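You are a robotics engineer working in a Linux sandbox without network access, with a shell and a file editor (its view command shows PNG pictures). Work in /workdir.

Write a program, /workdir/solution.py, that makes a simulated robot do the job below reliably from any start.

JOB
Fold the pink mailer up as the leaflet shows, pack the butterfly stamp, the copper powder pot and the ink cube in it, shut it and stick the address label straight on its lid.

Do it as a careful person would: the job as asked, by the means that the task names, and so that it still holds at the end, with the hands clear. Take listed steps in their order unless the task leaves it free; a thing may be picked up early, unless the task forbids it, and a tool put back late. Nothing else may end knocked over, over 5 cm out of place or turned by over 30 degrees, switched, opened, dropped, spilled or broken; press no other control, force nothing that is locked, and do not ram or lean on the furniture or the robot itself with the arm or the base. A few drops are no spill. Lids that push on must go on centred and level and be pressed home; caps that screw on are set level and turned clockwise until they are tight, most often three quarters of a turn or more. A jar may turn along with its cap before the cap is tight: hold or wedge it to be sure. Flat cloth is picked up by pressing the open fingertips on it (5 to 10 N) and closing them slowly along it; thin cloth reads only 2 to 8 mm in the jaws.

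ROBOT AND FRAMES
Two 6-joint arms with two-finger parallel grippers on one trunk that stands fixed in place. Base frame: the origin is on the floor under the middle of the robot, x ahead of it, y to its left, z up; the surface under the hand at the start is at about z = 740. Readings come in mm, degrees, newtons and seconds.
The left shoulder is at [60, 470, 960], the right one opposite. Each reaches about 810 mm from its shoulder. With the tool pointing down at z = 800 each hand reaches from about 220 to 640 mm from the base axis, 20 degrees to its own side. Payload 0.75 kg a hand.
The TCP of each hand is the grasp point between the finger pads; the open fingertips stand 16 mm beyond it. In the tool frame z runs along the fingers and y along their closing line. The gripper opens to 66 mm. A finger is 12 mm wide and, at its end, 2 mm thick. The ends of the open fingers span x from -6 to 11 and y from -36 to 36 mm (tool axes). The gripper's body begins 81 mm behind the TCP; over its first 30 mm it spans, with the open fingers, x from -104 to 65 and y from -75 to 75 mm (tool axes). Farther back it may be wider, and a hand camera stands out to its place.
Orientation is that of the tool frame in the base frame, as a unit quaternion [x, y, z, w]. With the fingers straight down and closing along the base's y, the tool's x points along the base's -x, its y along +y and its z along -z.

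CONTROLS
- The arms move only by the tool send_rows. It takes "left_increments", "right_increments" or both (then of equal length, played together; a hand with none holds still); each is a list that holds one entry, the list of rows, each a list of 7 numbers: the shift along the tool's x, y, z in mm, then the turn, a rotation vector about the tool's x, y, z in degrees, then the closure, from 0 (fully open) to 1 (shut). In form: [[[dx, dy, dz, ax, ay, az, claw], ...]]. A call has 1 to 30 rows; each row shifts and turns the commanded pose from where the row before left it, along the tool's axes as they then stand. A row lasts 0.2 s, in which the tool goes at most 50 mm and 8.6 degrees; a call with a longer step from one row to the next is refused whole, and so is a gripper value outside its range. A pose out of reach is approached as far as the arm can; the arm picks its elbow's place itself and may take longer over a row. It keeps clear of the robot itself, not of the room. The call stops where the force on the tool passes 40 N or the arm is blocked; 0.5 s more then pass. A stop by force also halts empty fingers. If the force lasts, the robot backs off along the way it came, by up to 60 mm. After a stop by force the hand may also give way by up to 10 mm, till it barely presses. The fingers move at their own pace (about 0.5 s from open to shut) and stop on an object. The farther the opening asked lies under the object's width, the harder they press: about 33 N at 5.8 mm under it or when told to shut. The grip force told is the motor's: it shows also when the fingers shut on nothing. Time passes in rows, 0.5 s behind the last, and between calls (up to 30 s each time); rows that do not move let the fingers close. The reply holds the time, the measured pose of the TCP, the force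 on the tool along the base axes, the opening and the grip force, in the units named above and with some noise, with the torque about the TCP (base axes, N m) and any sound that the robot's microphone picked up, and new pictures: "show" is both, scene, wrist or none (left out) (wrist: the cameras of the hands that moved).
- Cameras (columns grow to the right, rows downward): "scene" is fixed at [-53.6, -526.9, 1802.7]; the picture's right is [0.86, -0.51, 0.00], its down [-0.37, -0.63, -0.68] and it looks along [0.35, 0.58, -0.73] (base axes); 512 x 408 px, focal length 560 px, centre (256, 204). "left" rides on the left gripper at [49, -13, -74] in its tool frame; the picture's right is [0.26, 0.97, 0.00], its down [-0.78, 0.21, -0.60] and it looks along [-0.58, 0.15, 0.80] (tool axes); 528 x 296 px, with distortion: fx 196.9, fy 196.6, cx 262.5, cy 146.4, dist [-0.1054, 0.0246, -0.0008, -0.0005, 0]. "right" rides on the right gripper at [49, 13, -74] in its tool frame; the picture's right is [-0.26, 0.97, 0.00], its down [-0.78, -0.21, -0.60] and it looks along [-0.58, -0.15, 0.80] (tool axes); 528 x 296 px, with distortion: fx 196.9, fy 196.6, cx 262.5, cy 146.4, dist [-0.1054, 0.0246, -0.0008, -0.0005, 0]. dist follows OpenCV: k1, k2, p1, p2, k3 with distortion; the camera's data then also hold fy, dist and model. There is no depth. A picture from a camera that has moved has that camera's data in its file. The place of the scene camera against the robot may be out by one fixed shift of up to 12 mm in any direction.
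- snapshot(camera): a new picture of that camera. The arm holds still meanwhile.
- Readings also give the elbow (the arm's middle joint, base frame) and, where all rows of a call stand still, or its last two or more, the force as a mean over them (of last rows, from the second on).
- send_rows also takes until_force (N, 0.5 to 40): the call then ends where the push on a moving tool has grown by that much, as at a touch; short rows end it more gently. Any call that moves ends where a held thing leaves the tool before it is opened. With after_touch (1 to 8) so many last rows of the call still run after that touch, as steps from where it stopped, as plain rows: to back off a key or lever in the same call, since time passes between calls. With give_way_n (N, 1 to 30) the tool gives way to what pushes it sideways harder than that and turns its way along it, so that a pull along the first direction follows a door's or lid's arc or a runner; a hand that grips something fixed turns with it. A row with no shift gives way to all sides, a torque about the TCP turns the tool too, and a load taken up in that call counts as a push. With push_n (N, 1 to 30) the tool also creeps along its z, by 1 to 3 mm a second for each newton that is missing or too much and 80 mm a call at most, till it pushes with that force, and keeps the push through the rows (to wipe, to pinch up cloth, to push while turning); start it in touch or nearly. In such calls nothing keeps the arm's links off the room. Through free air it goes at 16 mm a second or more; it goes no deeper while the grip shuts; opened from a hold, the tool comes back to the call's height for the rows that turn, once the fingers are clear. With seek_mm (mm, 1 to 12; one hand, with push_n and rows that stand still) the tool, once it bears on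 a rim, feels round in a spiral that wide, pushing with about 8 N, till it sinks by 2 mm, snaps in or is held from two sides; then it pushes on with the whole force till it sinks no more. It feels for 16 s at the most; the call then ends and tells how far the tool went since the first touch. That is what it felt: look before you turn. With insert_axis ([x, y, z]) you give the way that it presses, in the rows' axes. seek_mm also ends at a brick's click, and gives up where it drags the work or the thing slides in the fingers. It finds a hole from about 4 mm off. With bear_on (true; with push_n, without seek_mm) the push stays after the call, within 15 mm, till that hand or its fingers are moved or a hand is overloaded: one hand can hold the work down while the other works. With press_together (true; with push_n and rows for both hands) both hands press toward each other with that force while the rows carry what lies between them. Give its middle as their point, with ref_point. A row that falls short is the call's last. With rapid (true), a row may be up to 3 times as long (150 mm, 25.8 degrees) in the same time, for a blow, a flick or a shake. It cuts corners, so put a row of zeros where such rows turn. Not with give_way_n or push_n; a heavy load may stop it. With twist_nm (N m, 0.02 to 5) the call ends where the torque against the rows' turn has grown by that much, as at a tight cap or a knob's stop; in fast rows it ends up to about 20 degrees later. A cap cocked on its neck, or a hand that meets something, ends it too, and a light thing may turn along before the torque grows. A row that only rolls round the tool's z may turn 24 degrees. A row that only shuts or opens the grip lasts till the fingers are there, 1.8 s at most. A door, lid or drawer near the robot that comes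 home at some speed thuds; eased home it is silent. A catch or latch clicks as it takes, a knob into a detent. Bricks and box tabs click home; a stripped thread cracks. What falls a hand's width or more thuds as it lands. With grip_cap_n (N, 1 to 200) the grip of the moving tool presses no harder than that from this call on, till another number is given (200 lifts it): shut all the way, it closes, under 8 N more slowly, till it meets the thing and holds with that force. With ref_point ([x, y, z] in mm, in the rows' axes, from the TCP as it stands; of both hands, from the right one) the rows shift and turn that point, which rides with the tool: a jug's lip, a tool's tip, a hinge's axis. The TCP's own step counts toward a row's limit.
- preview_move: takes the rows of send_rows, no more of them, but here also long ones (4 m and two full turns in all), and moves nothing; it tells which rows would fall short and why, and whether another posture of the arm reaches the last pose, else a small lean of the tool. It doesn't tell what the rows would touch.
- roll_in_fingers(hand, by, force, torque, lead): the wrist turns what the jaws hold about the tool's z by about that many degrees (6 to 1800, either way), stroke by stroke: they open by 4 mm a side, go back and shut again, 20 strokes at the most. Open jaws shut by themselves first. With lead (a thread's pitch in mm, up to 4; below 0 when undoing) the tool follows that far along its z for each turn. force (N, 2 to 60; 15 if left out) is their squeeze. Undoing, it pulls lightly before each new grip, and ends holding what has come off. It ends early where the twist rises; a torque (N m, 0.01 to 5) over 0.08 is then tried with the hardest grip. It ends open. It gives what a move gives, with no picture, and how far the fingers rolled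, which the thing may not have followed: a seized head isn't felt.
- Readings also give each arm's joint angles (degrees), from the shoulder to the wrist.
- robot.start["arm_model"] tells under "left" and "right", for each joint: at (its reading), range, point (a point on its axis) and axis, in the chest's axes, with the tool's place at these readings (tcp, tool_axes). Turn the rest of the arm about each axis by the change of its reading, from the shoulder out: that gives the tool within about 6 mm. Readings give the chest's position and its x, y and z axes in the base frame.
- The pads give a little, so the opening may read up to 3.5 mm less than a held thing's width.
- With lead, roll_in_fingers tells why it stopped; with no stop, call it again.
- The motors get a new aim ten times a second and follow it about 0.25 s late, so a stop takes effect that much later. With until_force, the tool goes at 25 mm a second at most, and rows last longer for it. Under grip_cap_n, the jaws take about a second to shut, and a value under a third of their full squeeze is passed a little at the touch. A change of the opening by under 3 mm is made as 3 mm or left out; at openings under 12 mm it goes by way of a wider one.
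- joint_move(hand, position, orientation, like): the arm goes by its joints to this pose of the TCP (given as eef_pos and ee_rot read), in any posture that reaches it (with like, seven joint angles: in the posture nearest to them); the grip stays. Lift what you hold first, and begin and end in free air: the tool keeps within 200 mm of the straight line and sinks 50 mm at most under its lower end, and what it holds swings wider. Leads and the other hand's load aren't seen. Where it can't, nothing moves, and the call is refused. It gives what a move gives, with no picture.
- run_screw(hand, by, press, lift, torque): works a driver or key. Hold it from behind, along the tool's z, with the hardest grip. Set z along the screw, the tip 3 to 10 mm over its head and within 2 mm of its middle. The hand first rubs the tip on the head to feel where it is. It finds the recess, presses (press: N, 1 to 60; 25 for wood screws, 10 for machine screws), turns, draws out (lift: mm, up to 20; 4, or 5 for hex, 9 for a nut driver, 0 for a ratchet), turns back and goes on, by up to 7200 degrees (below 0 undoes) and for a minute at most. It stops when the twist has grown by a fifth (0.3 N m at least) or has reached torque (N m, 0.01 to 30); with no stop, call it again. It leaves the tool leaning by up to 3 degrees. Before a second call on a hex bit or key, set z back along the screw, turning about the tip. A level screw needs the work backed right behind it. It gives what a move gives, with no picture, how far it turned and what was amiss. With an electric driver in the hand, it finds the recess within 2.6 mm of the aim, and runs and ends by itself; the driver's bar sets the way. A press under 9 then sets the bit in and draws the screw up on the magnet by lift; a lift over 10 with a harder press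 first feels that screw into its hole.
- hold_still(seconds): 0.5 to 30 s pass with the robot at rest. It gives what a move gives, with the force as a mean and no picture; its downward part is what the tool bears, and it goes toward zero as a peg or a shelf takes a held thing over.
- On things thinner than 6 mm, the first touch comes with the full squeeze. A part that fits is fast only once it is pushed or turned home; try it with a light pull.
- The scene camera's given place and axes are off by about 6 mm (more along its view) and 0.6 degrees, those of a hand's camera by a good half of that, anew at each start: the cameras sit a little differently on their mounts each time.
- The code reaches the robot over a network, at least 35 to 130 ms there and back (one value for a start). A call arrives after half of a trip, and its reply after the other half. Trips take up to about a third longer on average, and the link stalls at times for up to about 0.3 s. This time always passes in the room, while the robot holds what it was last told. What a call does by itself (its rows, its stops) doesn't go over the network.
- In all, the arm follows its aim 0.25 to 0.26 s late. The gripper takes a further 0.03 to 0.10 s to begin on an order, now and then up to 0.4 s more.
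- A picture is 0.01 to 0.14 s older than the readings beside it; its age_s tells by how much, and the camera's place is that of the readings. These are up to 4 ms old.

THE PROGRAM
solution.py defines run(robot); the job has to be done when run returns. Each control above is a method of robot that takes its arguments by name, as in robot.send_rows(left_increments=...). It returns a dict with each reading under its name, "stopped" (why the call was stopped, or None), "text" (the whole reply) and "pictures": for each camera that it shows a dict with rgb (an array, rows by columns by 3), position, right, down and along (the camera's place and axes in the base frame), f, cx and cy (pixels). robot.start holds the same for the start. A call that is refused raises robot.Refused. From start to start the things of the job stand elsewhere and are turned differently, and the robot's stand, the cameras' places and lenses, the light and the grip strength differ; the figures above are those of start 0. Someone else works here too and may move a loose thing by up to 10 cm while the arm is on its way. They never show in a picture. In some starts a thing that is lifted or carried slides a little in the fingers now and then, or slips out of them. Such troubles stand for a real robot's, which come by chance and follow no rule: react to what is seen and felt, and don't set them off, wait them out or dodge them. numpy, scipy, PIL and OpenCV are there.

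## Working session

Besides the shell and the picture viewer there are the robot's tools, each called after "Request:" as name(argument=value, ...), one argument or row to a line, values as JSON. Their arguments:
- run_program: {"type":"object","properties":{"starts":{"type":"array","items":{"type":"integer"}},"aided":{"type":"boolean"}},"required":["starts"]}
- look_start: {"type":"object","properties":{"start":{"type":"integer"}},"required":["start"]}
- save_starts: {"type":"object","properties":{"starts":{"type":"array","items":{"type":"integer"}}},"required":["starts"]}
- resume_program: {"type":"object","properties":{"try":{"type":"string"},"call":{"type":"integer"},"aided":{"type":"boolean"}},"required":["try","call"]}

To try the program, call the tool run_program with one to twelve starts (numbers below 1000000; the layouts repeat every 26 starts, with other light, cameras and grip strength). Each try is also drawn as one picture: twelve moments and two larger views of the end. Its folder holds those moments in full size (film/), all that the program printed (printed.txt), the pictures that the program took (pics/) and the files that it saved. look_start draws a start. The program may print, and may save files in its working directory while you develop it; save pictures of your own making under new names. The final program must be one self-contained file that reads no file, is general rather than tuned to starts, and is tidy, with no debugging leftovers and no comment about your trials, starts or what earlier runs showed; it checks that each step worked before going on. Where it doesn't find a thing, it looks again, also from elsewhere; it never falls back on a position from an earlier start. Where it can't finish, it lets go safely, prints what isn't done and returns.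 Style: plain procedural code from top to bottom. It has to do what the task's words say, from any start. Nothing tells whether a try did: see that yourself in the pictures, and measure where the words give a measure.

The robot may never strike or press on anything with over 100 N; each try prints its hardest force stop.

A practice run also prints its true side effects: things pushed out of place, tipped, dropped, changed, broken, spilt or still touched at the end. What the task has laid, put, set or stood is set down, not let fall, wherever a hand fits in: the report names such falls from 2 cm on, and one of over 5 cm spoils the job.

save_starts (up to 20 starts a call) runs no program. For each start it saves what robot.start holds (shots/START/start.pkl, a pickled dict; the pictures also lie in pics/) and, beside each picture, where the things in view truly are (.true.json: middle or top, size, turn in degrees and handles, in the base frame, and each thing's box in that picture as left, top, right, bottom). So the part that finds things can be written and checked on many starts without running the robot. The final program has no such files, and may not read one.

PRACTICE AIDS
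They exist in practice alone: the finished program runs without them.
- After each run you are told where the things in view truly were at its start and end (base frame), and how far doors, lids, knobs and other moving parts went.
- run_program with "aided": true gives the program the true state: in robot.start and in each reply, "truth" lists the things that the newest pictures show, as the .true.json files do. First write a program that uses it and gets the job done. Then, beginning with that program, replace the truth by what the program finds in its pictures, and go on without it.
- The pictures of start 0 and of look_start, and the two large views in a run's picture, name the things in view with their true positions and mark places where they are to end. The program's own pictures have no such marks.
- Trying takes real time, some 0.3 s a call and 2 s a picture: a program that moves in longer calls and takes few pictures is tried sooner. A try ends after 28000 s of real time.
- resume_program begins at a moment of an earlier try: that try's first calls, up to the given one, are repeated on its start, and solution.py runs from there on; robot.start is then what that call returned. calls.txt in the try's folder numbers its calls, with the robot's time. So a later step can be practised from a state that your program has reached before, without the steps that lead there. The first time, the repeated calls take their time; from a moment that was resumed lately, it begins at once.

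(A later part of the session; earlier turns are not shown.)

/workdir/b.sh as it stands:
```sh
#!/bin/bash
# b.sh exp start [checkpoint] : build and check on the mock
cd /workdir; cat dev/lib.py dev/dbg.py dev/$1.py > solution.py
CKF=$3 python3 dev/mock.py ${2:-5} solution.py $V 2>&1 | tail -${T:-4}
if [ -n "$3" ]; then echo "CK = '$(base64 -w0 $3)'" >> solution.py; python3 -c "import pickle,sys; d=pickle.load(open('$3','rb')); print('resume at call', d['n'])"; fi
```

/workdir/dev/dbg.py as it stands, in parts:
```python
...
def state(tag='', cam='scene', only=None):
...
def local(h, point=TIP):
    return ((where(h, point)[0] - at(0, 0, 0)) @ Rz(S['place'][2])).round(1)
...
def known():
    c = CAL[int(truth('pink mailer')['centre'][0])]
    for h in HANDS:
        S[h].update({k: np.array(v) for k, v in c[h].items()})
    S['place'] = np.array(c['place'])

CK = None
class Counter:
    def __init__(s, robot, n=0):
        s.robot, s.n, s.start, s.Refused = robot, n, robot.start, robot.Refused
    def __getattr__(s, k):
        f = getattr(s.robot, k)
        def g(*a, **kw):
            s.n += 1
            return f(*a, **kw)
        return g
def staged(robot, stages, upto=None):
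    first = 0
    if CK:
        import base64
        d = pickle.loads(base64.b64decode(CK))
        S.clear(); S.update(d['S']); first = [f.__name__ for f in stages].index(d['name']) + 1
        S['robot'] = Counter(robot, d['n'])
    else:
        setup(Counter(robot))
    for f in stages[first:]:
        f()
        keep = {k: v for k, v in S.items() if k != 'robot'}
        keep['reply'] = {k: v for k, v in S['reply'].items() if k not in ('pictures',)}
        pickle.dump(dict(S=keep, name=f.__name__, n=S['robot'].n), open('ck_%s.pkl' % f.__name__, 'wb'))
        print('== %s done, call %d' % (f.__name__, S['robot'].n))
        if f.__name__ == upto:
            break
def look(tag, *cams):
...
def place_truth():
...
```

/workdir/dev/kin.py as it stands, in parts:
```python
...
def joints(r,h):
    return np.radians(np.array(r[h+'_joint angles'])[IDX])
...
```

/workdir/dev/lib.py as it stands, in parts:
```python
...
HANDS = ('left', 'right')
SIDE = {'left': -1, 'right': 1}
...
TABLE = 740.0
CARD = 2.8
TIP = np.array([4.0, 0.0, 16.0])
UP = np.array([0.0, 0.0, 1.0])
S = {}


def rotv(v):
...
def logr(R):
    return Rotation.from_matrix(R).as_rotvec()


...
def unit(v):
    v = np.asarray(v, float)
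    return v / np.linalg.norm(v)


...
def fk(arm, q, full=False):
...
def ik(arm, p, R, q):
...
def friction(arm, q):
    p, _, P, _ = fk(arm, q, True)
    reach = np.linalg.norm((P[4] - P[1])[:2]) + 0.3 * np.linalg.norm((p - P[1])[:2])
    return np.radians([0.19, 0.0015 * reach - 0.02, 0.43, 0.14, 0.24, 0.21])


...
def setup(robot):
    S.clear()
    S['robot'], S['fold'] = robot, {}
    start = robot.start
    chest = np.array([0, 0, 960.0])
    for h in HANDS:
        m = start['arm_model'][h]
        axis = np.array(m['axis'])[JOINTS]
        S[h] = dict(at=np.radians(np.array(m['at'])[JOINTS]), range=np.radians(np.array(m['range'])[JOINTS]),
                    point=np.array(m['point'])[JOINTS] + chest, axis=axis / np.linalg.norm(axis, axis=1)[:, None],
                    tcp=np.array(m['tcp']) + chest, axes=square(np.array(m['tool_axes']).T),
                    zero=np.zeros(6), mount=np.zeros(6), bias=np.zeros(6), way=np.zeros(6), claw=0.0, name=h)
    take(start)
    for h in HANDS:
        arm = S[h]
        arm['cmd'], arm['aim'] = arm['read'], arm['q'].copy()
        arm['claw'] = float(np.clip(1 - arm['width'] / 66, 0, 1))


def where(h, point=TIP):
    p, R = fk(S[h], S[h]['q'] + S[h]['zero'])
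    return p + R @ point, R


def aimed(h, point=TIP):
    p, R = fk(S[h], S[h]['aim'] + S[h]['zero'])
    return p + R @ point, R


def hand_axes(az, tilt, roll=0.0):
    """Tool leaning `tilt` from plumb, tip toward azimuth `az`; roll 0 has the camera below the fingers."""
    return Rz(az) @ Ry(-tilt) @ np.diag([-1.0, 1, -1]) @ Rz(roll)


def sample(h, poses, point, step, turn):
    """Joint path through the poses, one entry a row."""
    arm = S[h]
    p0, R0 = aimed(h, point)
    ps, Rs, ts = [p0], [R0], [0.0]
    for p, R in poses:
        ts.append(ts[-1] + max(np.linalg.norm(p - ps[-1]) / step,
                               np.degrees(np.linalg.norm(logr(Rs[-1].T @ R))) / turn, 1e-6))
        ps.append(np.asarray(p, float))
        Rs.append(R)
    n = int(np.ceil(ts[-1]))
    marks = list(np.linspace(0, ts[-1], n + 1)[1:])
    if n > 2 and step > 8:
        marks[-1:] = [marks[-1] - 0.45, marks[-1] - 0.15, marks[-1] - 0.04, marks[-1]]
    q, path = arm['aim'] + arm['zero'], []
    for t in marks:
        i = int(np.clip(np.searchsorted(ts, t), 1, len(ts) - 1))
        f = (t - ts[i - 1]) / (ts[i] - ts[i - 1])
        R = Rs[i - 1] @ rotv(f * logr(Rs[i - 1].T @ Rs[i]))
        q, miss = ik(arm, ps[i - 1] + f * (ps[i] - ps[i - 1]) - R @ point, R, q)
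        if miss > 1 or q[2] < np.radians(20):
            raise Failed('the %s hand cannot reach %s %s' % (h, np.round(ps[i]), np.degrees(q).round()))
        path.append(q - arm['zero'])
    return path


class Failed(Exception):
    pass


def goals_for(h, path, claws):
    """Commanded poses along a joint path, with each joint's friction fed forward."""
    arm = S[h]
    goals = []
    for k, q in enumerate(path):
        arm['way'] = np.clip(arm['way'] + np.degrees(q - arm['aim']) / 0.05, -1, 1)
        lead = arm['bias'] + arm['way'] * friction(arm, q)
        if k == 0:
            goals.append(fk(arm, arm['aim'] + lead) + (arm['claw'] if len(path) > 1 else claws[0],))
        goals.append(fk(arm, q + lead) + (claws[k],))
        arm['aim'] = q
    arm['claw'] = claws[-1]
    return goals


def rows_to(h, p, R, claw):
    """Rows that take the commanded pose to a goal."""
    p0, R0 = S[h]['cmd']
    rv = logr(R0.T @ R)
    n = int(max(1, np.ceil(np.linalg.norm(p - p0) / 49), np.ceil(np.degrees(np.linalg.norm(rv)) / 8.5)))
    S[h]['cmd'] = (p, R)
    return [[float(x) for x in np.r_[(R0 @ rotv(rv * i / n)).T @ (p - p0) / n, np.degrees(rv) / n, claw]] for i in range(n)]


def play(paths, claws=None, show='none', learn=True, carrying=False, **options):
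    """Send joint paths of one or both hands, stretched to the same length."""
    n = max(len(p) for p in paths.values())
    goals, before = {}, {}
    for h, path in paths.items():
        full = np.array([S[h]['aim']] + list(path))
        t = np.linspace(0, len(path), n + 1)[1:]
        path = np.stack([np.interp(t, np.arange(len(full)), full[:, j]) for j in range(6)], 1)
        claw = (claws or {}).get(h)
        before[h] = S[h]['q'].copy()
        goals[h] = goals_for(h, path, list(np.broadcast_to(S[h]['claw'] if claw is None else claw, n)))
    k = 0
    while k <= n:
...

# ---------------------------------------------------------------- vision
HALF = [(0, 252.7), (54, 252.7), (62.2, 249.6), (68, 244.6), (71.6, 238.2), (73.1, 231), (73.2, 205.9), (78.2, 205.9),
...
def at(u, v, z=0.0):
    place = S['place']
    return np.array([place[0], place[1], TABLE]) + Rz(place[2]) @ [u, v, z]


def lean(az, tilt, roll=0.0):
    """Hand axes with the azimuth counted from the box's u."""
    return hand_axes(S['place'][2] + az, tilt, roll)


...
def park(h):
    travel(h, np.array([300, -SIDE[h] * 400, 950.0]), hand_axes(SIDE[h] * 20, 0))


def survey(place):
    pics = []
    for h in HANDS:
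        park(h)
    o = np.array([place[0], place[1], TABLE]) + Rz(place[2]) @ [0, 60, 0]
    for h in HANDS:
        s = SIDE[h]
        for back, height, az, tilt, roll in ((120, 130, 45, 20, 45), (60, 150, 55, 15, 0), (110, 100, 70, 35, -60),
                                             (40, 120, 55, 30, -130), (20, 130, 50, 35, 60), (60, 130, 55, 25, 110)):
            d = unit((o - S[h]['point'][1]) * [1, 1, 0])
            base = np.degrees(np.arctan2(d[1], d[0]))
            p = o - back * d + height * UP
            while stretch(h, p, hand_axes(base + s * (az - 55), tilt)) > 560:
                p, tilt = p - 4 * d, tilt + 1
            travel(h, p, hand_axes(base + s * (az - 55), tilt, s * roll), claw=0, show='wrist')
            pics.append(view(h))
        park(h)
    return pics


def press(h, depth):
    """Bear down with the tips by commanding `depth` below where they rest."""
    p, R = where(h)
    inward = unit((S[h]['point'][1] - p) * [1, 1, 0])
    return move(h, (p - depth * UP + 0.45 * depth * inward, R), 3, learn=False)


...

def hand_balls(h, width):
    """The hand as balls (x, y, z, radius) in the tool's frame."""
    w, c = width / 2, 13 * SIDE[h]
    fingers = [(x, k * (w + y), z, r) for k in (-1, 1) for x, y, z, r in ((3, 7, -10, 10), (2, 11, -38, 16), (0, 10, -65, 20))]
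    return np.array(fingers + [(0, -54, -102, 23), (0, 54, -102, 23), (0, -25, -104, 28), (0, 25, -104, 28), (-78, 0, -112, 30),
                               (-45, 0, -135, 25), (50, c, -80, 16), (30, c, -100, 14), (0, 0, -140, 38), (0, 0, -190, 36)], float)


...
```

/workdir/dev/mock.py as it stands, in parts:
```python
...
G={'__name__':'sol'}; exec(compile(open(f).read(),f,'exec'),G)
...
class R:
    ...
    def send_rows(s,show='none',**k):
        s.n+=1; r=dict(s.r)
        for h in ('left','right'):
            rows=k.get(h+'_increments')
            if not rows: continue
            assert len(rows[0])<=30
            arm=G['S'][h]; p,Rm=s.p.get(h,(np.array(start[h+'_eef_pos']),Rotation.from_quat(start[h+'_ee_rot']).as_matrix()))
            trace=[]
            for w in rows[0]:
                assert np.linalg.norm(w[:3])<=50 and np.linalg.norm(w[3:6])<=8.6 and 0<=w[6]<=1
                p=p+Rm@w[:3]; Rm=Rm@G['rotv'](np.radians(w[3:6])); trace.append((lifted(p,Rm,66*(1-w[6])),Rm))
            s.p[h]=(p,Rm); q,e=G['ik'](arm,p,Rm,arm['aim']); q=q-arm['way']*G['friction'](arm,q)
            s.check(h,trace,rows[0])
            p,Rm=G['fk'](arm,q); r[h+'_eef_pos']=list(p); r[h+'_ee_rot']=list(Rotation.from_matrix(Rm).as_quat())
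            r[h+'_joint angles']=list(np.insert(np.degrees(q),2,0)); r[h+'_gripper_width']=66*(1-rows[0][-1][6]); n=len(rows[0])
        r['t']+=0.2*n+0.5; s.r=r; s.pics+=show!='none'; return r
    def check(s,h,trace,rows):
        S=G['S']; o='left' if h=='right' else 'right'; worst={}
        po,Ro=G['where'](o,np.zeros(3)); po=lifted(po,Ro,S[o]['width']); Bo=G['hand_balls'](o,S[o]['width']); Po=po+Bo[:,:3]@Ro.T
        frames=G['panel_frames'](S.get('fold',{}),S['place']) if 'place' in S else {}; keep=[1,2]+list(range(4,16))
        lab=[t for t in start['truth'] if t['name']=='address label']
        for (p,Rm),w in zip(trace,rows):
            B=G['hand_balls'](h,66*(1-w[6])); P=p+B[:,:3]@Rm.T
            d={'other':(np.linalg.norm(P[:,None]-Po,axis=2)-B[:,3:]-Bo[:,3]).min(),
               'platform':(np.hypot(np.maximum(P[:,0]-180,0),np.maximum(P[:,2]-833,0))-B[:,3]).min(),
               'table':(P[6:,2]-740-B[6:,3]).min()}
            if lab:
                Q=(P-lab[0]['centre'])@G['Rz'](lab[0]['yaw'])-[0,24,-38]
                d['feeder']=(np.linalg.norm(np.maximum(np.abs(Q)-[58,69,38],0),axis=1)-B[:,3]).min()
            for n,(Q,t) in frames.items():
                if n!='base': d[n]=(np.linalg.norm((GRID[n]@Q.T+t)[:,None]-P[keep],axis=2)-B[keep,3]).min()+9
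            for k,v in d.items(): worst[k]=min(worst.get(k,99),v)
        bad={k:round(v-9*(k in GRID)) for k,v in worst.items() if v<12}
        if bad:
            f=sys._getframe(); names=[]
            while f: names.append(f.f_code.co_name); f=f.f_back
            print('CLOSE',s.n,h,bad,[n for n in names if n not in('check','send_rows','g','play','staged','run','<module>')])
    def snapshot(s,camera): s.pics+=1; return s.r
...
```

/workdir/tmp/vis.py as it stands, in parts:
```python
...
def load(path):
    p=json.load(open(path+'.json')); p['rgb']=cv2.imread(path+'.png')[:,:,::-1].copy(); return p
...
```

```bash
cd /workdir
cp dev/lib.py dev/lib_old.py && python3 - <<'E'
s=open('dev/lib.py').read()
a=s.index("def sample(h, poses"); b=s.index("# ---------------------------------------------------------------- vision")
s=s[:a]+'''class Failed(Exception):
    pass


def toe(R, width=66.0):
    """The inner edge of the lower fingertip, in the tool's frame."""
    return TIP - [0, np.sign(R[2, 1]) * width / 2, 0]


def key(p, R, width=None, push=(0, 0, 0), finger=0):
    """A pose with the opening and the force wanted there. p places the middle of the tips, or the lower (1) or upper (-1) tip."""
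    if finger:
        p = p - R @ (toe(R, finger * width) - TIP)
    return np.asarray(p, float), R, width, np.asarray(push, float)


def sample(h, keys, step, turn):
    """Rows of joint angles, force and closure along the keys."""
    arm = S[h]
    p, R = aimed(h)
    ps, Rs, rest, ts = [p], [R], [np.r_[arm['push'], arm['claw']]], [0.0]
    for p, R, width, push in keys:
        rest.append(np.r_[push, rest[-1][3] if width is None else 1 - width / 66])
        ts.append(ts[-1] + max(np.linalg.norm(p - ps[-1]) / step, np.degrees(np.linalg.norm(logr(Rs[-1].T @ R))) / turn,
                               np.linalg.norm(push - rest[-2][:3]) / 2.5, 1e-6))
        ps.append(p)
        Rs.append(R)
    n = int(np.ceil(ts[-1]))
    marks = list(np.linspace(0, ts[-1], n + 1)[1:])
    if n > 2 and step > 8:
        marks[-1:] = [marks[-1] - 0.45, marks[-1] - 0.15, marks[-1] - 0.04, marks[-1]]
    q, path = arm['aim'] + arm['zero'], []
    for t in marks:
        i = int(np.clip(np.searchsorted(ts, t), 1, len(ts) - 1))
        f = (t - ts[i - 1]) / (ts[i] - ts[i - 1])
        R = Rs[i - 1] @ rotv(f * logr(Rs[i - 1].T @ Rs[i]))
        q, miss = ik(arm, ps[i - 1] + f * (ps[i] - ps[i - 1]) - R @ TIP, R, q)
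        if miss > 1 or q[2] < np.radians(20):
            raise Failed('the %s hand cannot reach %s %s' % (h, np.round(ps[i]), np.degrees(q).round()))
        path.append(np.r_[q - arm['zero'], rest[i - 1] + f * (rest[i] - rest[i - 1])])
    return path


def wind_up(arm, q, push):
    """How far the soft joints must be led beyond q for the fingertips to exert that force."""
    p, R, P, A = fk(arm, q, True)
    return np.cross(A, p + R @ TIP - P) @ push / STIFFNESS


def goals_for(h, path):
    """Commanded poses along a path, with each joint's friction and the wanted force fed forward."""
    arm = S[h]
    goals, last = [], arm['aim'] + wind_up(arm, arm['aim'], arm['push'])
    for row in path:
        q = row[:6] + wind_up(arm, row[:6], row[6:9])
        arm['way'] = np.clip(arm['way'] + np.degrees(q - last) / 0.05, -1, 1)
        lead = arm['bias'] + arm['way'] * friction(arm, row[:6])
        claw = float(np.clip(row[9], 0, 1))
        if not goals:
            goals.append(fk(arm, last + lead) + (claw,))
        goals.append(fk(arm, q + lead) + (claw,))
        arm['aim'], arm['push'], arm['claw'], last = row[:6].copy(), row[6:9].copy(), claw, q
    return goals


def rows_to(h, p, R, claw):
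    """Rows that take the commanded pose to a goal."""
    p0, R0 = S[h]['cmd']
    rv = logr(R0.T @ R)
    n = int(max(1, np.ceil(np.linalg.norm(p - p0) / 49), np.ceil(np.degrees(np.linalg.norm(rv)) / 8.5)))
    S[h]['cmd'] = (p, R)
    return [[float(x) for x in np.r_[(R0 @ rotv(rv * i / n)).T @ (p - p0) / n, np.degrees(rv) / n, claw]] for i in range(n)]


def play(paths, free=False, show='none', **options):
    """Send paths of one or both hands, all of one length. A move through free air teaches the joints' bias."""
    before = {h: S[h]['q'].copy() for h in paths}
    goals = {h: goals_for(h, path) for h, path in paths.items()}
    k, n = 0, max(len(path) for path in paths.values())
    while k <= n:
        rows, index = {h: [] for h in paths}, []
        while k <= n and len(index) < 27:
            group = {h: rows_to(h, *goals[h][k]) for h in paths}
            m = max(len(g) for g in group.values())
            for h, g in group.items():
                rows[h] += g + [[0.0] * 6 + g[-1][6:]] * (m - len(g))
            index += [k] * m
            k += 1
        reply = take(S['robot'].send_rows(show=show if k > n else 'none', **options,
                                          **{h + '_increments': [r] for h, r in rows.items()}))
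        if reply['stopped']:
            print('STOP', reply['stopped'])
            for h in paths:
                S[h]['cmd'] = S[h]['read']
            row = re.search(r'row (\\d+)', reply['stopped'])
            if S.get('carrying') or not row or 'left the tool' not in reply['stopped']:
                for h in paths:
                    S[h].update(aim=S[h]['q'].copy(), way=np.zeros(6), push=np.zeros(3))
                raise Failed(reply['stopped'])
            k = index[int(row.group(1)) - 1]
    if free:
        for h in paths:
            arm = S[h]
            sliding = (np.abs(arm['way']) > 0.99) & ((arm['q'] - before[h]) * arm['way'] > np.radians(0.1))
            error = arm['aim'] - arm['q']
            arm['bias'] += np.where(sliding, 0.8 * error, 0)
            arm['aim'] = np.where(sliding, arm['aim'] - 0.8 * error, arm['aim'])
    return reply


def glide(h, keys, step=5.0, turn=5.0, brace=False, **options):
    """Lead a hand through keys. With brace, the other hand meets its level force."""
    paths = {h: sample(h, keys, step, turn)}
    if brace:
        o, before = other(h), S[h]['push']
        paths[o] = [np.r_[S[o]['aim'], S[o]['push'] - (row[6:9] - before) * [1, 1, 0], S[o]['claw']] for row in paths[h]]
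    return play(paths, **options)


def other(h):
    return HANDS[1 - HANDS.index(h)]


def posture(h, p, R):
    """Joint angles for a pose, elbow up and wrist bent down."""
    arm = S[h]
    d = p - 216 * R[:, 2] - arm['point'][1]
    seed = np.array([SIDE[h] * np.arctan2(d[1], d[0]), 0.4, 1.6, 0, 1.0, 0])
    seed[5] = np.dot(logr(fk(arm, seed)[1].T @ R), [0, 0, 1]) * np.dot(fk(arm, seed, True)[3][5], fk(arm, seed)[1][:, 2])
    loose = dict(arm, range=arm['range'] * [[1], [1], [1], [1], [1], [3]])
    q, miss = ik(loose, p - R @ TIP, R, seed)
    q[5] = (q[5] + np.pi) % (2 * np.pi) - np.pi
    if miss > 1 or q[2] < np.radians(20) or abs(q[5]) > np.radians(171):
        raise Failed('the %s hand cannot reach %s %s' % (h, np.round(p), np.degrees(q)))
    return q


def travel(h, goal, **options):
    """Go through free air to a key, the tips on the straight line, the wrist turning by its joints."""
    arm = S[h]
    p, R, width, _ = goal
    q0, q1, p0 = arm['aim'] + arm['zero'], posture(h, p, R), aimed(h)[0]
    n = int(np.ceil(max(np.linalg.norm(p - p0) / 35, np.degrees(np.abs(q1 - q0).max()) / 7, 1)))
    path = []
    for t in np.r_[np.arange(1, n), n - 0.45, n - 0.15, n - 0.04, n] / n:
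        q = q0 + t * (q1 - q0)
        Q = fk(arm, q)[1]
        line, miss = ik(arm, p0 + t * (p - p0) - Q @ TIP, Q, q)
        q = line if miss < 1 and np.abs(line - q).max() < 0.5 else q
        path.append(np.r_[q - arm['zero'], 0, 0, 0, arm['claw'] if width is None else 1 - width / 66])
    return play({h: path}, True, **options)


def settle(h, goal, tolerance=1.5, tries=2):
    """Glide through free air to a key and correct what the joints fall short."""
    arm = S[h]
    glide(h, [goal], 15, 7, free=True)
    for _ in range(tries):
        if np.linalg.norm(where(h)[0] - goal[0]) < tolerance:
            break
        error = arm['aim'] - arm['q']
        arm['bias'] += 0.5 * error
        arm['aim'] = arm['aim'] - 0.5 * error
        glide(h, [goal], 4, 2, free=True)


def descend(h, goal, height=110.0):
    """Travel to a place above a key and come down on it."""
    travel(h, (np.r_[goal[0][:2], max(TABLE + height, goal[0][2] + 20)],) + goal[1:])
    settle(h, goal)


def rise(h, height=110.0):
    p, R = aimed(h)
    glide(h, [key(p, R), key([p[0], p[1], max(p[2], TABLE + height)], R)], 15, free=True)


def grip(h, width, **options):
    S[h]['claw'] = 1 - width / 66
    return take(S['robot'].send_rows(**{h + '_increments': [[[0.0] * 6 + [float(S[h]['claw'])]] * 2]}, **options))


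'''+s[b:]
s=s.replace("UP = np.array([0.0, 0.0, 1.0])\n","UP = np.array([0.0, 0.0, 1.0])\nSTIFFNESS = np.array([90, 160, 160, 40, 40, 40]) * 1000.0\n")
s=s.replace("way=np.zeros(6), claw=0.0, name=h)","way=np.zeros(6), push=np.zeros(3), claw=0.0)")
s=s.replace("travel(h, np.array([300, -SIDE[h] * 400, 950.0]), hand_axes(SIDE[h] * 20, 0))","travel(h, key([300, -SIDE[h] * 400, 950.0], hand_axes(SIDE[h] * 20, 0)))")
s=s.replace("travel(h, p, hand_axes(base + s * (az - 55), tilt, s * roll), claw=0, show='wrist')","travel(h, key(p, hand_axes(base + s * (az - 55), tilt, s * roll), 66), show='wrist')")
a=s.index("def press(h, depth):"); b=s.index("def hand_balls(")
s=s[:a]+s[b:]
open('dev/lib.py','w').write(s)
s=open('dev/dbg.py').read()
s=s.replace("S.clear(); S.update(d['S']);","S.clear(); S.update(d['S']); [S[h].setdefault('push', np.zeros(3)) for h in HANDS];")
s=s.replace("CK = None\n","""CK = None
_take = take
def take(reply):
    _take(reply)
    if 'cmd' in S['left'] and 'MOCK' not in globals():
        rec = dict(n=S['robot'].n, t=reply['t'])
        for h in HANDS:
            a = S[h]
            rec[h] = dict(q=a['q'].copy(), cmd=a['cmd'], aim=a['aim'].copy(), push=a['push'].copy(), way=a['way'].copy(), F=reply[h + '_wrist_force'], M=reply[h + '_torque'], w=a['width'],
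                          off=where(h)[0] - aimed(h)[0], tip=local(h) if 'place' in S else where(h)[0])
        with open('log.pkl', 'ab') as f:
            pickle.dump(rec, f)
    return reply
""")
open('dev/dbg.py','w').write(s)
E
cat > tmp/log.py <<'E'
import pickle,sys,numpy as np
np.set_printoptions(precision=0,suppress=True,linewidth=200)
f=open(f'/workdir/runs/{sys.argv[1]}/log.pkl','rb'); a,b=int(sys.argv[2]),int(sys.argv[3]); hs=sys.argv[4:] or ['left','right']
def s(v): return '%4.0f %4.0f %4.0f'%tuple(v)
while True:
    try: r=pickle.load(f)
    except EOFError: break
    if a<=r['n']<=b: print(r['n'],*['| %s tip %s off %s push %s F %s w %2.0f'%(h[0],s(r[h]['tip']),s(r[h]['off']),s(r[h]['push']),s(r[h]['F']),r[h]['w']) for h in hs])
E
cat > dev/e16.py <<'E'
def heading(az):
    return np.array([np.cos(np.radians(az)), np.sin(np.radians(az)), 0])

def way(az, up=0.0):
    """Unit vector in the base frame for an azimuth counted from the box's u."""
    return heading(S['place'][2] + az) * np.cos(np.radians(up)) + UP * np.sin(np.radians(up))

def arc(hinge, az, angle, radius, ahead=0.0):
    """Point on a flap's arc; az is the direction in which it folds over."""
    a = np.radians(angle)
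    return at(*(np.array([hinge[0], hinge[1], radius * np.sin(a)]) + (ahead - radius * np.cos(a)) * heading(az)))

def pitched(R, angle):
    """Hand axes turned about the box's u, tip toward the lid."""
    return rotv(np.radians(angle) * way(0)) @ R

def sideways(h, tilt=30, pitch=0):
    return pitched(lean(90 + 90 * SIDE[h], tilt, 90 * SIDE[h]), pitch)

def pin(h, u, v, R, force=14, height=12):
    descend(h, key(at(u, v, height), R, 0))
    glide(h, [key(at(u, v, CARD), R), key(at(u, v, CARD), R, 0, -force * UP)], 3)

def shift(h, xy):
    p, R = aimed(h)
    d, push = np.r_[np.array(xy) - S['place'][:2], 0], S[h]['push']
    glide(h, [key(p, R, None, push + 0.4 * -push[2] * unit(d)), key(p + d, R, None, push + 0.4 * -push[2] * unit(d)), key(p + d, R, None, push)], 4)
    S['place'][:2] = xy

def lift_edge(h, hinge, az, length, R):
    """Raise a flat flap by the friction of a finger pressed against its edge."""
    descend(h, key(arc(hinge, az, 0, length + 6) + 8 * UP, R, 66, finger=1))
    glide(h, [key(arc(hinge, az, 0, length + 6), R, 66, -3 * UP, 1), key(arc(hinge, az, 0, length), R, 66, 4 * way(az) - 2 * UP, 1),
              key(arc(hinge, az, 0, length), R, 66, 8 * way(az) - UP, 1)], 2, brace=True)
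    print(' touch', local(h, toe(R)))
    glide(h, [key(arc(hinge, az, a, length), R, 66, np.interp(a, (15, 55), (8, 3)) * way(az) + UP, 1) for a in range(5, 56, 5)], 3, brace=True)
    state(' lifted %s' % local(h, toe(R)), h)
    glide(h, [key(arc(hinge, az, a, length + r), R, 66, finger=1) for a, r in ((50, 14), (25, 12), (8, 8))], brace=True)

def fold_ear(h):
    s = SIDE[h]
    az, hinge, length = 90 + 90 * s, (s * 84.8, 74), 48.4
    lift_edge(h, hinge, az, length, sideways(h, 8))
    keys = [key(arc(hinge, az, a, length, 4) - min(14, length * np.sin(np.radians(a)) - 6) * UP, sideways(h, 8), 66 - 36 * (a - 25) / 65, finger=1) for a in np.linspace(25, 90, 9)]
    keys += [key(arc(hinge, az, a, 34) + 2 * UP, sideways(h, 8 + 17 * (a - 90) / 90), 30, finger=1) for a in np.linspace(105, 180, 8)]
    glide(h, keys, 6)
    glide(h, [key(arc(hinge, az, a, 34 + (180 - a) / 4), sideways(h, 25), 30, finger=1) for a in np.linspace(165, 90, 6)], 8)
    rise(h)
    S['fold'][h + ' back ear'] = 91

def flaps(h):
    s = SIDE[h]
    pin(other(h), -s * 42, 45, sideways(other(h), 20)); look('pinned'); place_truth()
    fold_ear(h); look('back ear', 'scene', h); place_truth()
    lift_edge(h, (s * 148.1, 30), 90 + 90 * s, 52.2, sideways(h, 8)); rise(h); S['fold'][h + ' inner'] = 27; look('side', 'scene', h)

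def s_known():
    known(); park('left'); park('right')

def s_right():
    flaps('right')

def s_left():
    rise('left'); travel('left', key(at(-200, 0, 150), sideways('left', 10)))
    flaps('left')

def ear_key(h, wall, offset, roll, width=None, down=0):
    """Key of a hand that has a back ear, its tilt being the wall's angle less `offset`."""
    a = np.radians(wall)
    p = at(SIDE[h] * 84.8, 51.5 + 26 * np.cos(a) - 20 * np.sin(a), 1.4 + 26 * np.sin(a) + 20 * np.cos(a))
    return key(p, pitched(lean(90, 0, roll), wall - offset), width, -down * UP)

def take_ear(h, wall, offset, roll):
    descend(h, ear_key(h, wall, offset, roll, 33))
    grip(h, 0); print(' width', S[h]['width'])
    S['ear'] = [wall, offset, roll]

def turn_ear(h, wall, down):
    glide(h, [ear_key(h, a, *S['ear'][1:], 0, down) for a in np.linspace(S['ear'][0], wall, 6)[1:]], 4, 4)
    S['ear'][0] = S['fold']['back'] = wall

def let_go(h, width=26, back=60):
    p, R = aimed(h)
    glide(h, [key(p, R)])
    grip(h, width)
    glide(h, [key(p - back * R[:, 2], R)], 15)
    rise(h)

def s_raise():
    rise('right'); travel('right', key(at(150, -90, 160), lean(120, 15, -90))); look(None, 'scene', 'right'); place_truth()
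    take_ear('left', 0, 8, 0); turn_ear('left', 70, 6); look('stroke 1', 'scene', 'left')
    turn_ear('left', 12, 4); let_go('left'); look('rocked', 'scene', 'left', 'right'); place_truth()

def s_front():
    h, az = 'right', 90
    R = lean(az + 15, 34, -90)
    R0 = lean(az + 15, 20, -90); travel(h, key(at(26, -112, 120), R0, 56, finger=1))
    glide(h, [key(at(26, -112, 45), R0, 56, finger=1), key(at(26, -106, 10), lean(az + 15, 26, -90), 66, finger=1), key(at(22, -78, 8), R, 66, finger=1)], 8); look('under', 'scene', h)
    S['fold']['back'] = 25
    pin('left', -5, 0, sideways('left', 33), 18, 40); look('pinned %s' % local('left'), 'scene', h); place_truth()
    hinge = (22, -51.5)
    keys = [key(arc(hinge, az, a, min(42, 28 + a / 5), 0) + 2 * UP, lean(az + 15 + a / 4, 38 - a / 8, -90), 66 - a / 3, 6 * way(az, 90 - a), 1) for a in np.linspace(30, 90, 5)]
    glide(h, keys, 6, brace=True); state('fold %s %s' % (local(h, toe(R, S[h]['width'])), local('left')), h)
    glide(h, [key(arc(hinge, az, a, r), keys[-1][1], 40, finger=1) for a, r in ((60, 46), (42, 56), (42, 70))], 8, brace=True)
    S['fold']['front'] = 42
    rise(h); look('front', 'scene', 'right'); place_truth()

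def s_front2():
    h, hinge, az = 'right', (14, -51.5), 90
    R = sideways(h)
    travel(h, key(at(14, -108, 110), R, 0))
    rise('left', 25); pin_R = sideways('left', 28, 9)
    settle('left', key(at(-8, 33, 14), pin_R)); glide('left', [key(at(-8, 33, CARD), pin_R), key(at(-8, 33, CARD), pin_R, 0, -20 * UP)], 3); look('pinned', 'scene', 'right'); place_truth()
    settle(h, key(at(14, -108, 20), R))
    glide(h, [key(arc(hinge, az, a, 54, -7) - 14 * UP, R, 0, a / 20 * way(az)) for a in (42, 55, 70, 85)]
          + [key(arc(hinge, az, a, 44, -4) + 2 * UP, R, 0, 6 * way(az, 90 - a)) for a in np.linspace(100, 160, 5)], brace=True); state('fold %s' % local(h), h)
    glide(h, [key(arc(hinge, az, 165, 44, -4) + 2 * UP, R, 0, 14 * way(az, -78))], 3, brace=True); state('fold %s %s' % (local(h), local('left')), h)
    glide(h, [key(arc(hinge, az, a, 44 + (180 - a) / 4), R) for a in np.linspace(155, 90, 6)], 8, brace=True)
    S['fold']['front'] = 88; rise(h, 90); look('front', 'scene', 'right'); place_truth()

def front_ear(h):
    s, o = SIDE[h], other(h)
    def sweep(a, z=16):
        return key(at(s * (84.8 + 33 * np.cos(np.radians(a))), -51.5 + 33 * np.sin(np.radians(a)), z), sideways(h, np.interp(a, (20, 80), (8, 24)), np.interp(a, (20, 90, 150), (22, 0, -12))))
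    R = sweep(0)[1]
    travel(h, key(at(s * 110, -106, 100), R, 0))
    pin(o, 0, -29, sideways(o, 28)); look(None, 'scene', h); place_truth(); shift(o, (385, 0))
    glide(o, [key(aimed(o)[0], sideways(o, 28, 5), 0, S[o]['push'])], 3, 3); look(' propped %s' % local(o), 'scene', h); place_truth()
    glide(h, [key(at(s * 108, -106, 70), R), key(at(s * 108, -96, 16), R)], 15, free=True)
    glide(h, [sweep(a) for a in range(-40, 36, 15)] + [sweep(a) for a in np.linspace(50, 162, 8)]); state(' sweep %s' % local(h), h)
    S['fold'][h + ' front ear'] = 85
    glide(h, [sweep(135, 20), sweep(110, 45), sweep(90, 80)], 8)

def s_ears():
    rise('left', 90)
    front_ear('right'); look('ear', 'scene', 'right'); place_truth()
    rise('left'); look(None, 'scene', 'right', 'left'); place_truth()
    front_ear('left'); look('ear', 'scene', 'left'); place_truth()

def bump(h):
    s = SIDE[h]
    R = sideways(h, 24, 15)
    descend(h, key(at(s * 45, -80, 44), R, 0))
    glide(h, [key(at(s * 45, -58, 44), R, 0, 4 * way(90))], 3, brace=True); state(' bumped', h)
    glide(h, [key(at(s * 45, -72, 48), R), key(at(s * 50, -72, 100), R)], 10, brace=True); state(' free', h)

def s_bump():
    R = sideways('right', 28)
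    rise('right', 14); settle('right', key(at(5, 5, 12), R)); glide('right', [key(at(5, 5, CARD), R), key(at(5, 5, CARD), R, 0, -14 * UP)], 3); look(None, 'scene', 'left'); place_truth()
    bump('left'); shift('right', (364, -24)); look('ready', 'scene', 'left'); place_truth()

def s_hold():
    rise('right'); look(None, 'scene', 'right', 'left'); place_truth()
    take_ear('right', 25, 44, 180); look('taken', 'scene', 'right'); turn_ear('right', 82, 9)
    look('held', 'scene', 'left'); place_truth()

def raise_side(h, v=-22):
    s = SIDE[h]
    az, hinge = 90 + 90 * s, (s * 88.2, v)
    R = sideways(h, 30, 12)
    descend(h, key(at(s * 204, v, 8), R, 66, finger=1))
    glide(h, [key(at(s * 180, v, 8), R, 66, finger=1)] + [key(arc(hinge, az, a, 88), R, 66, finger=1) for a in (15, 30)], 4); state(' raising %s' % local(h, toe(R)), h)
    glide(h, [key(arc(hinge, az, a, 88), R, 66, finger=1) for a in (45, 60, 75, 88)]); state(' raising %s' % local(h, toe(R)), h)
    glide(h, [key(arc(hinge, az, a, r), R, 66, finger=1) for a, r in ((65, 95), (48, 115), (45, 165))], 8); state(' left', h)
    S['fold'].update({h + ' outer': 34})

def roll(h, v=-22):
    s = SIDE[h]
    def lead(x, z, tilt, w):
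        return key(at(s * x, v, z), sideways(h, tilt, 20 - tilt / 6), w, finger=-1)
    descend(h, lead(176, 52, 34, 14))
    R = aimed(h)[1]
    glide(h, [lead(88.2 + 76 * np.cos(np.radians(a)), 1.4 + 76 * np.sin(np.radians(a)), 33 - (a - 45) / 8, 14 + (a - 45) / 4) for a in np.linspace(45, 108, 6)])
    state(' raised %s' % local(h, toe(R, -S[h]['width'])), h)
    for k in ((57, 60, 25, 36), (51, 45, 25, 42), (54, 28, 18, 37), (64, 16, 10, 25), (76, 11, 2, 12)):
        if k[0] == 51:
            turn_ear('right', 95, 9); look(' upright', 'scene', h)
        glide(h, [lead(*k)], 3); state(' curl %s' % local(h, toe(R, -S[h]['width'])), h)
    grip(h, 0); look('rolled', 'scene', h)
    grip(h, 33); look('opened', 'scene', h)

def s_side():
    raise_side('left'); look(None, 'scene', 'left'); place_truth()

def s_roll():
    roll('left')

def run(robot):
    staged(robot, [s_known, s_right, s_left, s_raise, s_front, s_front2, s_ears, s_bump, s_hold, s_side, s_roll])
E
python3 - <<'E'
s=open('/workdir/dev/mock.py').read()
s=s.replace("q=q-arm['way']*G['friction'](arm,q)\n","q=q-arm['way']*G['friction'](arm,q)-G['wind_up'](arm,q,arm['push'])\n")
s=s.replace("            s.check(h,trace,rows[0])\n","            trace=[(a+(G['fk'](arm,q)[0]-p if np.any(arm['push']) else 0),b) for a,b in trace]; s.check(h,trace,rows[0])\n")
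s=s.replace("'check','send_rows','g','play',","'check','send_rows','g','play','glide',")
open('/workdir/dev/mock.py','w').write(s)
E
T=70 ./b.sh e16 5 | grep -v "s_ears" | cut -c1-150
```

```text
solution.py:49: RuntimeWarning: invalid value encountered in divide
  return v / np.linalg.norm(v)
numpy/linalg/_linalg.py:2431: RuntimeWarning: invalid v
  r = _umath_linalg.det(a, signature=signature)
CLOSE 15 right {'feeder': -14} ['settle', 'descend', 'lift_edge', 'flaps', 's_right']
CLOSE 16 right {'feeder': -20} ['lift_edge', 'flaps', 's_right']
CLOSE 17 right {'feeder': 6} ['lift_edge', 'flaps', 's_right']
CLOSE 18 right {'feeder': -14} ['lift_edge', 'flaps', 's_right']
CLOSE 19 right {'feeder': -11} ['rise', 'flaps', 's_right']
CLOSE 23 right {'right back ear': 2} ['settle', 'descend', 'pin', 'flaps', 's_left']
CLOSE 27 right {'right back ear': -7} ['lift_edge', 'fold_ear', 'flaps', 's_left']
CLOSE 35 right {'right back ear': -7} ['lift_edge', 'flaps', 's_left']
CLOSE 39 right {'right back ear': -3} ['rise', 's_raise']
CLOSE 44 left {'left back ear': -5} ['grip', 'take_ear', 's_raise']
CLOSE 46 left {'lid': -8, 'tuck': -24, 'left wing': -8} ['turn_ear', 's_raise']
CLOSE 52 right {'platform': 10} ['s_front']
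CLOSE 56 right {'platform': 11} ['s_front']
CLOSE 57 left {'other': -2} ['s_front']
CLOSE 57 right {'other': 7} ['s_front']
CLOSE 64 right {'other': 4} ['s_front2']
CLOSE 65 left {'other': 3} ['s_front2']
CLOSE 65 right {'other': 4} ['s_front2']
CLOSE 66 left {'other': -5} ['s_front2']
CLOSE 66 right {'other': 5} ['s_front2']
calls 83 pics 46 t 237
Traceback (most recent call last):
  File "/workdir/dev/mock.py", line 69, in <module>
    try: G['run'](rb)
         ~~~~~~~~^^^^
  File "solution.py", line 847, in run
  File "solution.py", line 633, in staged
    f()
    ~^^
  File "solution.py", line 785, in front_ear
    pin(o, 0, -29, sideways(o, 28)); look(None, 'scene', h); place_truth(); shift(o, (385, 0))
                                                                            ~~~~~^^^^^^^^^^^^^
  File "solution.py", line 685, in shift
    glide(h, [key(p, R, None, push + 0.4 * -push[2] * unit(d)), key(p + d, R, None, push + 0.4 * -push[2] * unit(d)), key(p + d, R, None, push)], 4)
    ~~~~~^^^^^^^^^^^^^^^^^^^^^^^^^^^^^^^^^^^^^^^^^^^^^^^^^^^^^^^^^^^^^^^^^^^^^^^^^^^^^^^^^^^^^^^^^^^^^^^^^^^^^^^^^^^^^^^^^^^^^^^^^^^^^^^^^^^^^^^^^^^
  File "solution.py", line 252, in glide
    return play(paths, **options)
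  File "solution.py", line 218, in play
    group = {h: rows_to(h, *goals[h][k]) for h in paths}
                ~~~~~~~^^^^^^^^^^^^^^^^^
  File "solution.py", line 204, in rows_to
    rv = logr(R0.T @ R)
  File "solution.py", line 32, in logr
    return Rotation.from_matrix(R).as_rotvec()
           ~~~~~~~~~~~~~~~~~~~~^^^
  File "scipy/spatial/transform/_rotation.pyx", line 1159, in scipy.spatial.transform._rotation.Rotation.from_matrix
numpy.linalg.LinAlgError: SVD did not converge
```

```bash
cd /workdir && python3 - <<'E'
s=open('dev/lib.py').read()
s=s.replace("return v / np.linalg.norm(v)","return v / max(np.linalg.norm(v), 1e-9)")
open('dev/lib.py','w').write(s)
s=open('dev/e16.py').read()
s=s.replace("""    descend(h, key(at(u, v, height), R, 0))
""","""    if S[h]['push'].any():
        rise(h, height + 2)
        settle(h, key(at(u, v, height), R, 0))
    else:
        descend(h, key(at(u, v, height), R, 0))
""")
s=s.replace("pin(other(h), -s * 42, 45, sideways(other(h), 20))","pin(other(h), -s * 36, 55, sideways(other(h), 20))")
s=s.replace("""look('back ear', 'scene', h); place_truth()
    lift_edge(h, (s * 148.1, 30)""","""pin(other(h), -s * 36, -18, sideways(other(h), 20)); look('back ear', 'scene', h); place_truth()
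    lift_edge(h, (s * 148.1, -18)""")
s=s.replace("""    rise('left', 25); pin_R = sideways('left', 28, 9)
    settle('left', key(at(-8, 33, 14), pin_R)); glide('left', [key(at(-8, 33, CARD), pin_R), key(at(-8, 33, CARD), pin_R, 0, -20 * UP)], 3);""","""    pin('left', -10, 33, sideways('left', 30, 9), 20);""")
s=s.replace("""    R = sideways('right', 28)
    rise('right', 14); settle('right', key(at(5, 5, 12), R)); glide('right', [key(at(5, 5, CARD), R), key(at(5, 5, CARD), R, 0, -14 * UP)], 3);""","""    pin('right', 5, 5, sideways('right', 28));""")
s=s.replace("pin('left', -5, 0, sideways('left', 33), 18, 40)","pin('left', -10, 0, sideways('left', 33), 18, 40)")
open('dev/e16.py','w').write(s)
E
T=70 ./b.sh e16 5 | grep -v "s_ears" | cut -c1-150
```

```text
CLOSE 10 left {'other': 10} ['lift_edge', 'fold_ear', 'flaps', 's_right']
CLOSE 19 right {'feeder': 8} ['lift_edge', 'flaps', 's_right']
CLOSE 26 right {'right back ear': 3} ['settle', 'descend', 'pin', 'flaps', 's_left']
CLOSE 30 right {'right back ear': -8} ['lift_edge', 'fold_ear', 'flaps', 's_left']
CLOSE 32 right {'other': 10} ['lift_edge', 'fold_ear', 'flaps', 's_left']
CLOSE 33 left {'other': 11} ['fold_ear', 'flaps', 's_left']
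CLOSE 36 right {'right back ear': -6} ['rise', 'pin', 'flaps', 's_left']
CLOSE 50 left {'left back ear': -5} ['grip', 'take_ear', 's_raise']
CLOSE 52 left {'lid': -8, 'tuck': -24, 'left wing': -8} ['turn_ear', 's_raise']
CLOSE 58 right {'platform': 10} ['s_front']
CLOSE 62 right {'platform': 11} ['s_front']
CLOSE 63 left {'other': 1} ['s_front']
CLOSE 63 right {'other': 11} ['s_front']
CLOSE 70 right {'other': 10} ['s_front2']
CLOSE 71 left {'other': 7} ['s_front2']
CLOSE 71 right {'other': 8} ['s_front2']
CLOSE 72 left {'other': 0} ['s_front2']
CLOSE 72 right {'other': 11} ['s_front2']
CLOSE 96 right {'front': -6} ['rise', 'pin', 's_bump']
CLOSE 103 right {'right front ear': 2} ['shift', 's_bump']
CLOSE 108 right {'right back ear': 2} ['grip', 'take_ear', 's_hold']
CLOSE 117 left {'left inner': 0} ['roll', 's_roll']
CLOSE 119 right {'right front ear': -1} ['turn_ear', 'roll', 's_roll']
CLOSE 120 left {'left wing': 2} ['roll', 's_roll']
CLOSE 121 left {'left wing': -3} ['roll', 's_roll']
CLOSE 122 left {'front': -3, 'lid': 0, 'tuck': 2, 'left wing': -3} ['roll', 's_roll']
CLOSE 123 left {'front': -3, 'lid': 0, 'tuck': 1, 'left front ear': -4, 'left wing': -2} ['roll', 's_roll']
CLOSE 124 left {'front': -3, 'lid': 1, 'tuck': 1, 'left front ear': -9, 'left wing': 1} ['grip', 'roll', 's_roll']
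CLOSE 125 left {'front': -4, 'lid': 1, 'tuck': 1, 'left wing': 1} ['grip', 'roll', 's_roll']
calls 125 pics 81 t 343
```

```bash
cd /workdir && sed -i 's/-s \* 36, 55, sideways(other(h), 20)/-s * 34, 42, sideways(other(h), 20)/' dev/e16.py && T=70 ./b.sh e16 5 | grep "flaps\|calls" | cut -c1-150
```

```text
CLOSE 19 right {'feeder': 8} ['lift_edge', 'flaps', 's_right']
CLOSE 30 right {'right back ear': -4} ['lift_edge', 'fold_ear', 'flaps', 's_left']
calls 125 pics 81 t 343
```

Request:
run_program(
  starts=[5],
  aided=true,
)

```text
start 5: the program crashed; ended at 220 s after 112 calls; force stops 1, the hardest at 43 N; side effects: none; picture: runs/044_start5/film.png
truly, at the start (base frame, mm): pink mailer middle [389.0, 17.0, 741.0], turned -90.0 degrees; butterfly stamp middle [602.0, 315.0, 752.0], turned -46.0 degrees; pink mailer inside top [393.0, 17.0, 743.0], turned -90.0 degrees; copper powder pot middle [434.0, 269.0, 758.0], turned 44.0 degrees; ink cube middle [339.0, 267.0, 750.0], turned 86.0 degrees; address label middle [443.0, -284.0, 815.0], turned -119.0 degrees; pink mailer left inner wall middle [388.0, 190.0, 741.0], turned to 0.0 degrees (shut 90.0, open 0.0); pink mailer left wall top middle [388.0, 161.0, 741.0], turned to -0.0 degrees (shut 90.0, open 0.0); pink mailer left outer wall middle [388.0, 132.0, 741.0], turned to -0.0 degrees (shut 90.0, open 0.0); pink mailer left back ear middle [465.0, 124.0, 741.0], turned to 0.0 degrees (shut 90.0, open 0.0); pink mailer left front ear middle [312.0, 123.0, 741.0], turned to -0.0 degrees (shut 90.0, open 0.0); pink mailer front wall middle [311.0, 16.0, 741.0], turned to 0.0 degrees (shut 90.0, open 0.0); pink mailer right front ear middle [313.0, -91.0, 741.0], turned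 to -0.0 degrees (shut 90.0, open 0.0); pink mailer left lid wing middle [543.0, 114.0, 741.0], turned to 0.0 degrees (shut 90.0, open 0.0); pink mailer right outer wall middle [390.0, -98.0, 741.0], turned to -0.0 degrees (shut 90.0, open 0.0); pink mailer right wall top middle [390.0, -128.0, 741.0], turned to -0.0 degrees (shut 90.0, open 0.0)
truly, at the end (base frame, mm): pink mailer middle [385.0, 17.0, 741.0], turned -91.0 degrees; butterfly stamp middle [602.0, 315.0, 752.0], turned -46.0 degrees; pink mailer inside top [389.0, 17.0, 743.0], turned -91.0 degrees; copper powder pot middle [439.0, 274.0, 758.0], turned 43.0 degrees; ink cube middle [339.0, 275.0, 750.0], turned 93.0 degrees; address label middle [443.0, -284.0, 815.0], turned -119.0 degrees; pink mailer front wall middle [307.0, 18.0, 742.0], turned to 0.1 degrees (shut 90.0, open 0.0); pink mailer back wall middle [463.0, 16.0, 742.0], turned to 0.0 degrees (shut 90.0, open 0.0); pink mailer right front ear middle [307.0, -89.0, 742.0], turned to 0.1 degrees (shut 90.0, open 0.0); pink mailer left back ear middle [462.0, 124.0, 743.0], turned to 4.9 degrees (shut 90.0, open 0.0); pink mailer left outer wall middle [386.0, 132.0, 742.0], turned to 0.5 degrees (shut 90.0, open 0.0); pink mailer lid middle [539.0, 16.0, 742.0], turned to -0.0 degrees (shut 90.0, open 0.0); pink mailer right outer wall middle [384.0, -98.0, 742.0], turned to 0.1 degrees (shut 90.0, open 0.0); pink mailer right back ear middle [460.0, -91.0, 743.0], turned to 3.5 degrees (shut 90.0, open 0.0); pink mailer left front ear middle [309.0, 125.0, 742.0], turned to 0.1 degrees (shut 90.0, open 0.0); pink mailer left wall top middle [386.0, 162.0, 742.0], turned to 0.4 degrees (shut 90.0, open 0.0)
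truly, parts that move: pink mailer left inner wall turns from 90 (shut) to 0 (open) degrees: 0 at the start, 0 to 0.2 on the way, 0.2 at the end; pink mailer left wall top turns from 90 (shut) to 0 (open) degrees: -0 at the start, -0 to 0.4 on the way, 0.4 at the end; pink mailer left outer wall turns from 90 (shut) to 0 (open) degrees: -0 at the start, -0 to 1.4 on the way, 0.5 at the end; pink mailer left back ear turns from 90 (shut) to 0 (open) degrees: 0 at the start, 0 to 4.9 on the way, 4.9 at the end; pink mailer left front ear turns from 90 (shut) to 0 (open) degrees: -0 at the start, -0 to 0.1 on the way, 0.1 at the end; pink mailer front wall turns from 90 (shut) to 0 (open) degrees: 0 at the start, 0 to 0.1 on the way, 0.1 at the end; pink mailer right front ear turns from 90 (shut) to 0 (open) degrees: -0 at the start, -0 to 0.1 on the way, 0.1 at the end; pink mailer left lid wing turns from 90 (shut) to 0 (open) degrees: 0 at the start, 0 to 0 on the way, 0 at the end
]
[98s]  lifted [-101.    73.2   43.7] [379.0, 45.0, 741.0] y-90.0 t0 Lbe=5 Rbe=4 Rtop=1
[118s] back ear [385.0, 37.0, 741.0] y-90.0 t0 Lbe=5 Rbe=4 Rtop=1
 touch [-183.5  -13.9    5.9]
[131s]  lifted [-170.7  -16.4   44.7] [384.0, 20.0, 741.0] y-91.0 t0 Lout=1 Lbe=5 Rbe=4
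[138s] side [384.0, 17.0, 741.0] y-91.0 t0 Lout=1 Lbe=5 Rbe=4
== s_left done, call 64
 width 0.0
[163s] stroke 1 [390.0, 13.0, 742.0] y-91.0 t0 Lout=1 Lbe=5
[173s] rocked [390.0, 13.0, 742.0] y-91.0 t0 Lbe=5 Lout=1
== s_raise done, call 85
[180s] under [390.0, 13.0, 742.0] y-91.0 t0 Lbe=5 Lout=1
[191s] pinned [-9.1  2.3  5.3] [390.0, 13.0, 741.0] y-91.0 t0 Lout=1 Lbe=5 Rbe=4
[193s] fold [ 28.3 -35.2  49.2] [-10.3   0.    5. ] [388.0, 14.0, 741.0] y-91.0 t0 Lbe=5 Rbe=4
[198s] front [387.0, 14.0, 741.0] y-91.0 t0 Lbe=5 Rbe=4
== s_front done, call 101
[212s] pinned [387.0, 15.0, 741.0] y-91.0 t0 Lbe=5 Rbe=4
STOP stopped in row 7 (left hand): the force on the tool passed its limit at 43 N (the readings are from after the stop); the commanded pose is now the measured one
Traceback (most recent call last):
  File "solution.py", line 849, in run
    staged(robot, [s_known, s_right, s_left, s_raise, s_front, s_front2, s_ears, s_bump, s_hold, s_side, s_roll])
    ~~~~~~^^^^^^^^^^^^^^^^^^^^^^^^^^^^^^^^^^^^^^^^^^^^^^^^^^^^^^^^^^^^^^^^^^^^^^^^^^^^^^^^^^^^^^^^^^^^^^^^^^^^^^^
  File "solution.py", line 633, in staged
    f()
    ~^^
  File "solution.py", line 776, in s_front2
    glide(h, [key(arc(hinge, az, a, 54, -7) - 14 * UP, R, 0, a / 20 * way(az)) for a in (42, 55, 70, 85)]
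    ~~~~~^^^^^^^^^^^^^^^^^^^^^^^^^^^^^^^^^^^^^^^^^^^^^^^^^^^^^^^^^^^^^^^^^^^^^^^^^^^^^^^^^^^^^^^^^^^^^^^^
  File "solution.py", line 252, in glide
    return play(paths, **options)
  File "solution.py", line 234, in play
    raise Failed(reply['stopped'])
<run_path>.Failed: stopped in row 7 (left hand): the force on the tool passed its limit at 43 N (the readings are from after the stop); the commanded pose is now the measured one
```

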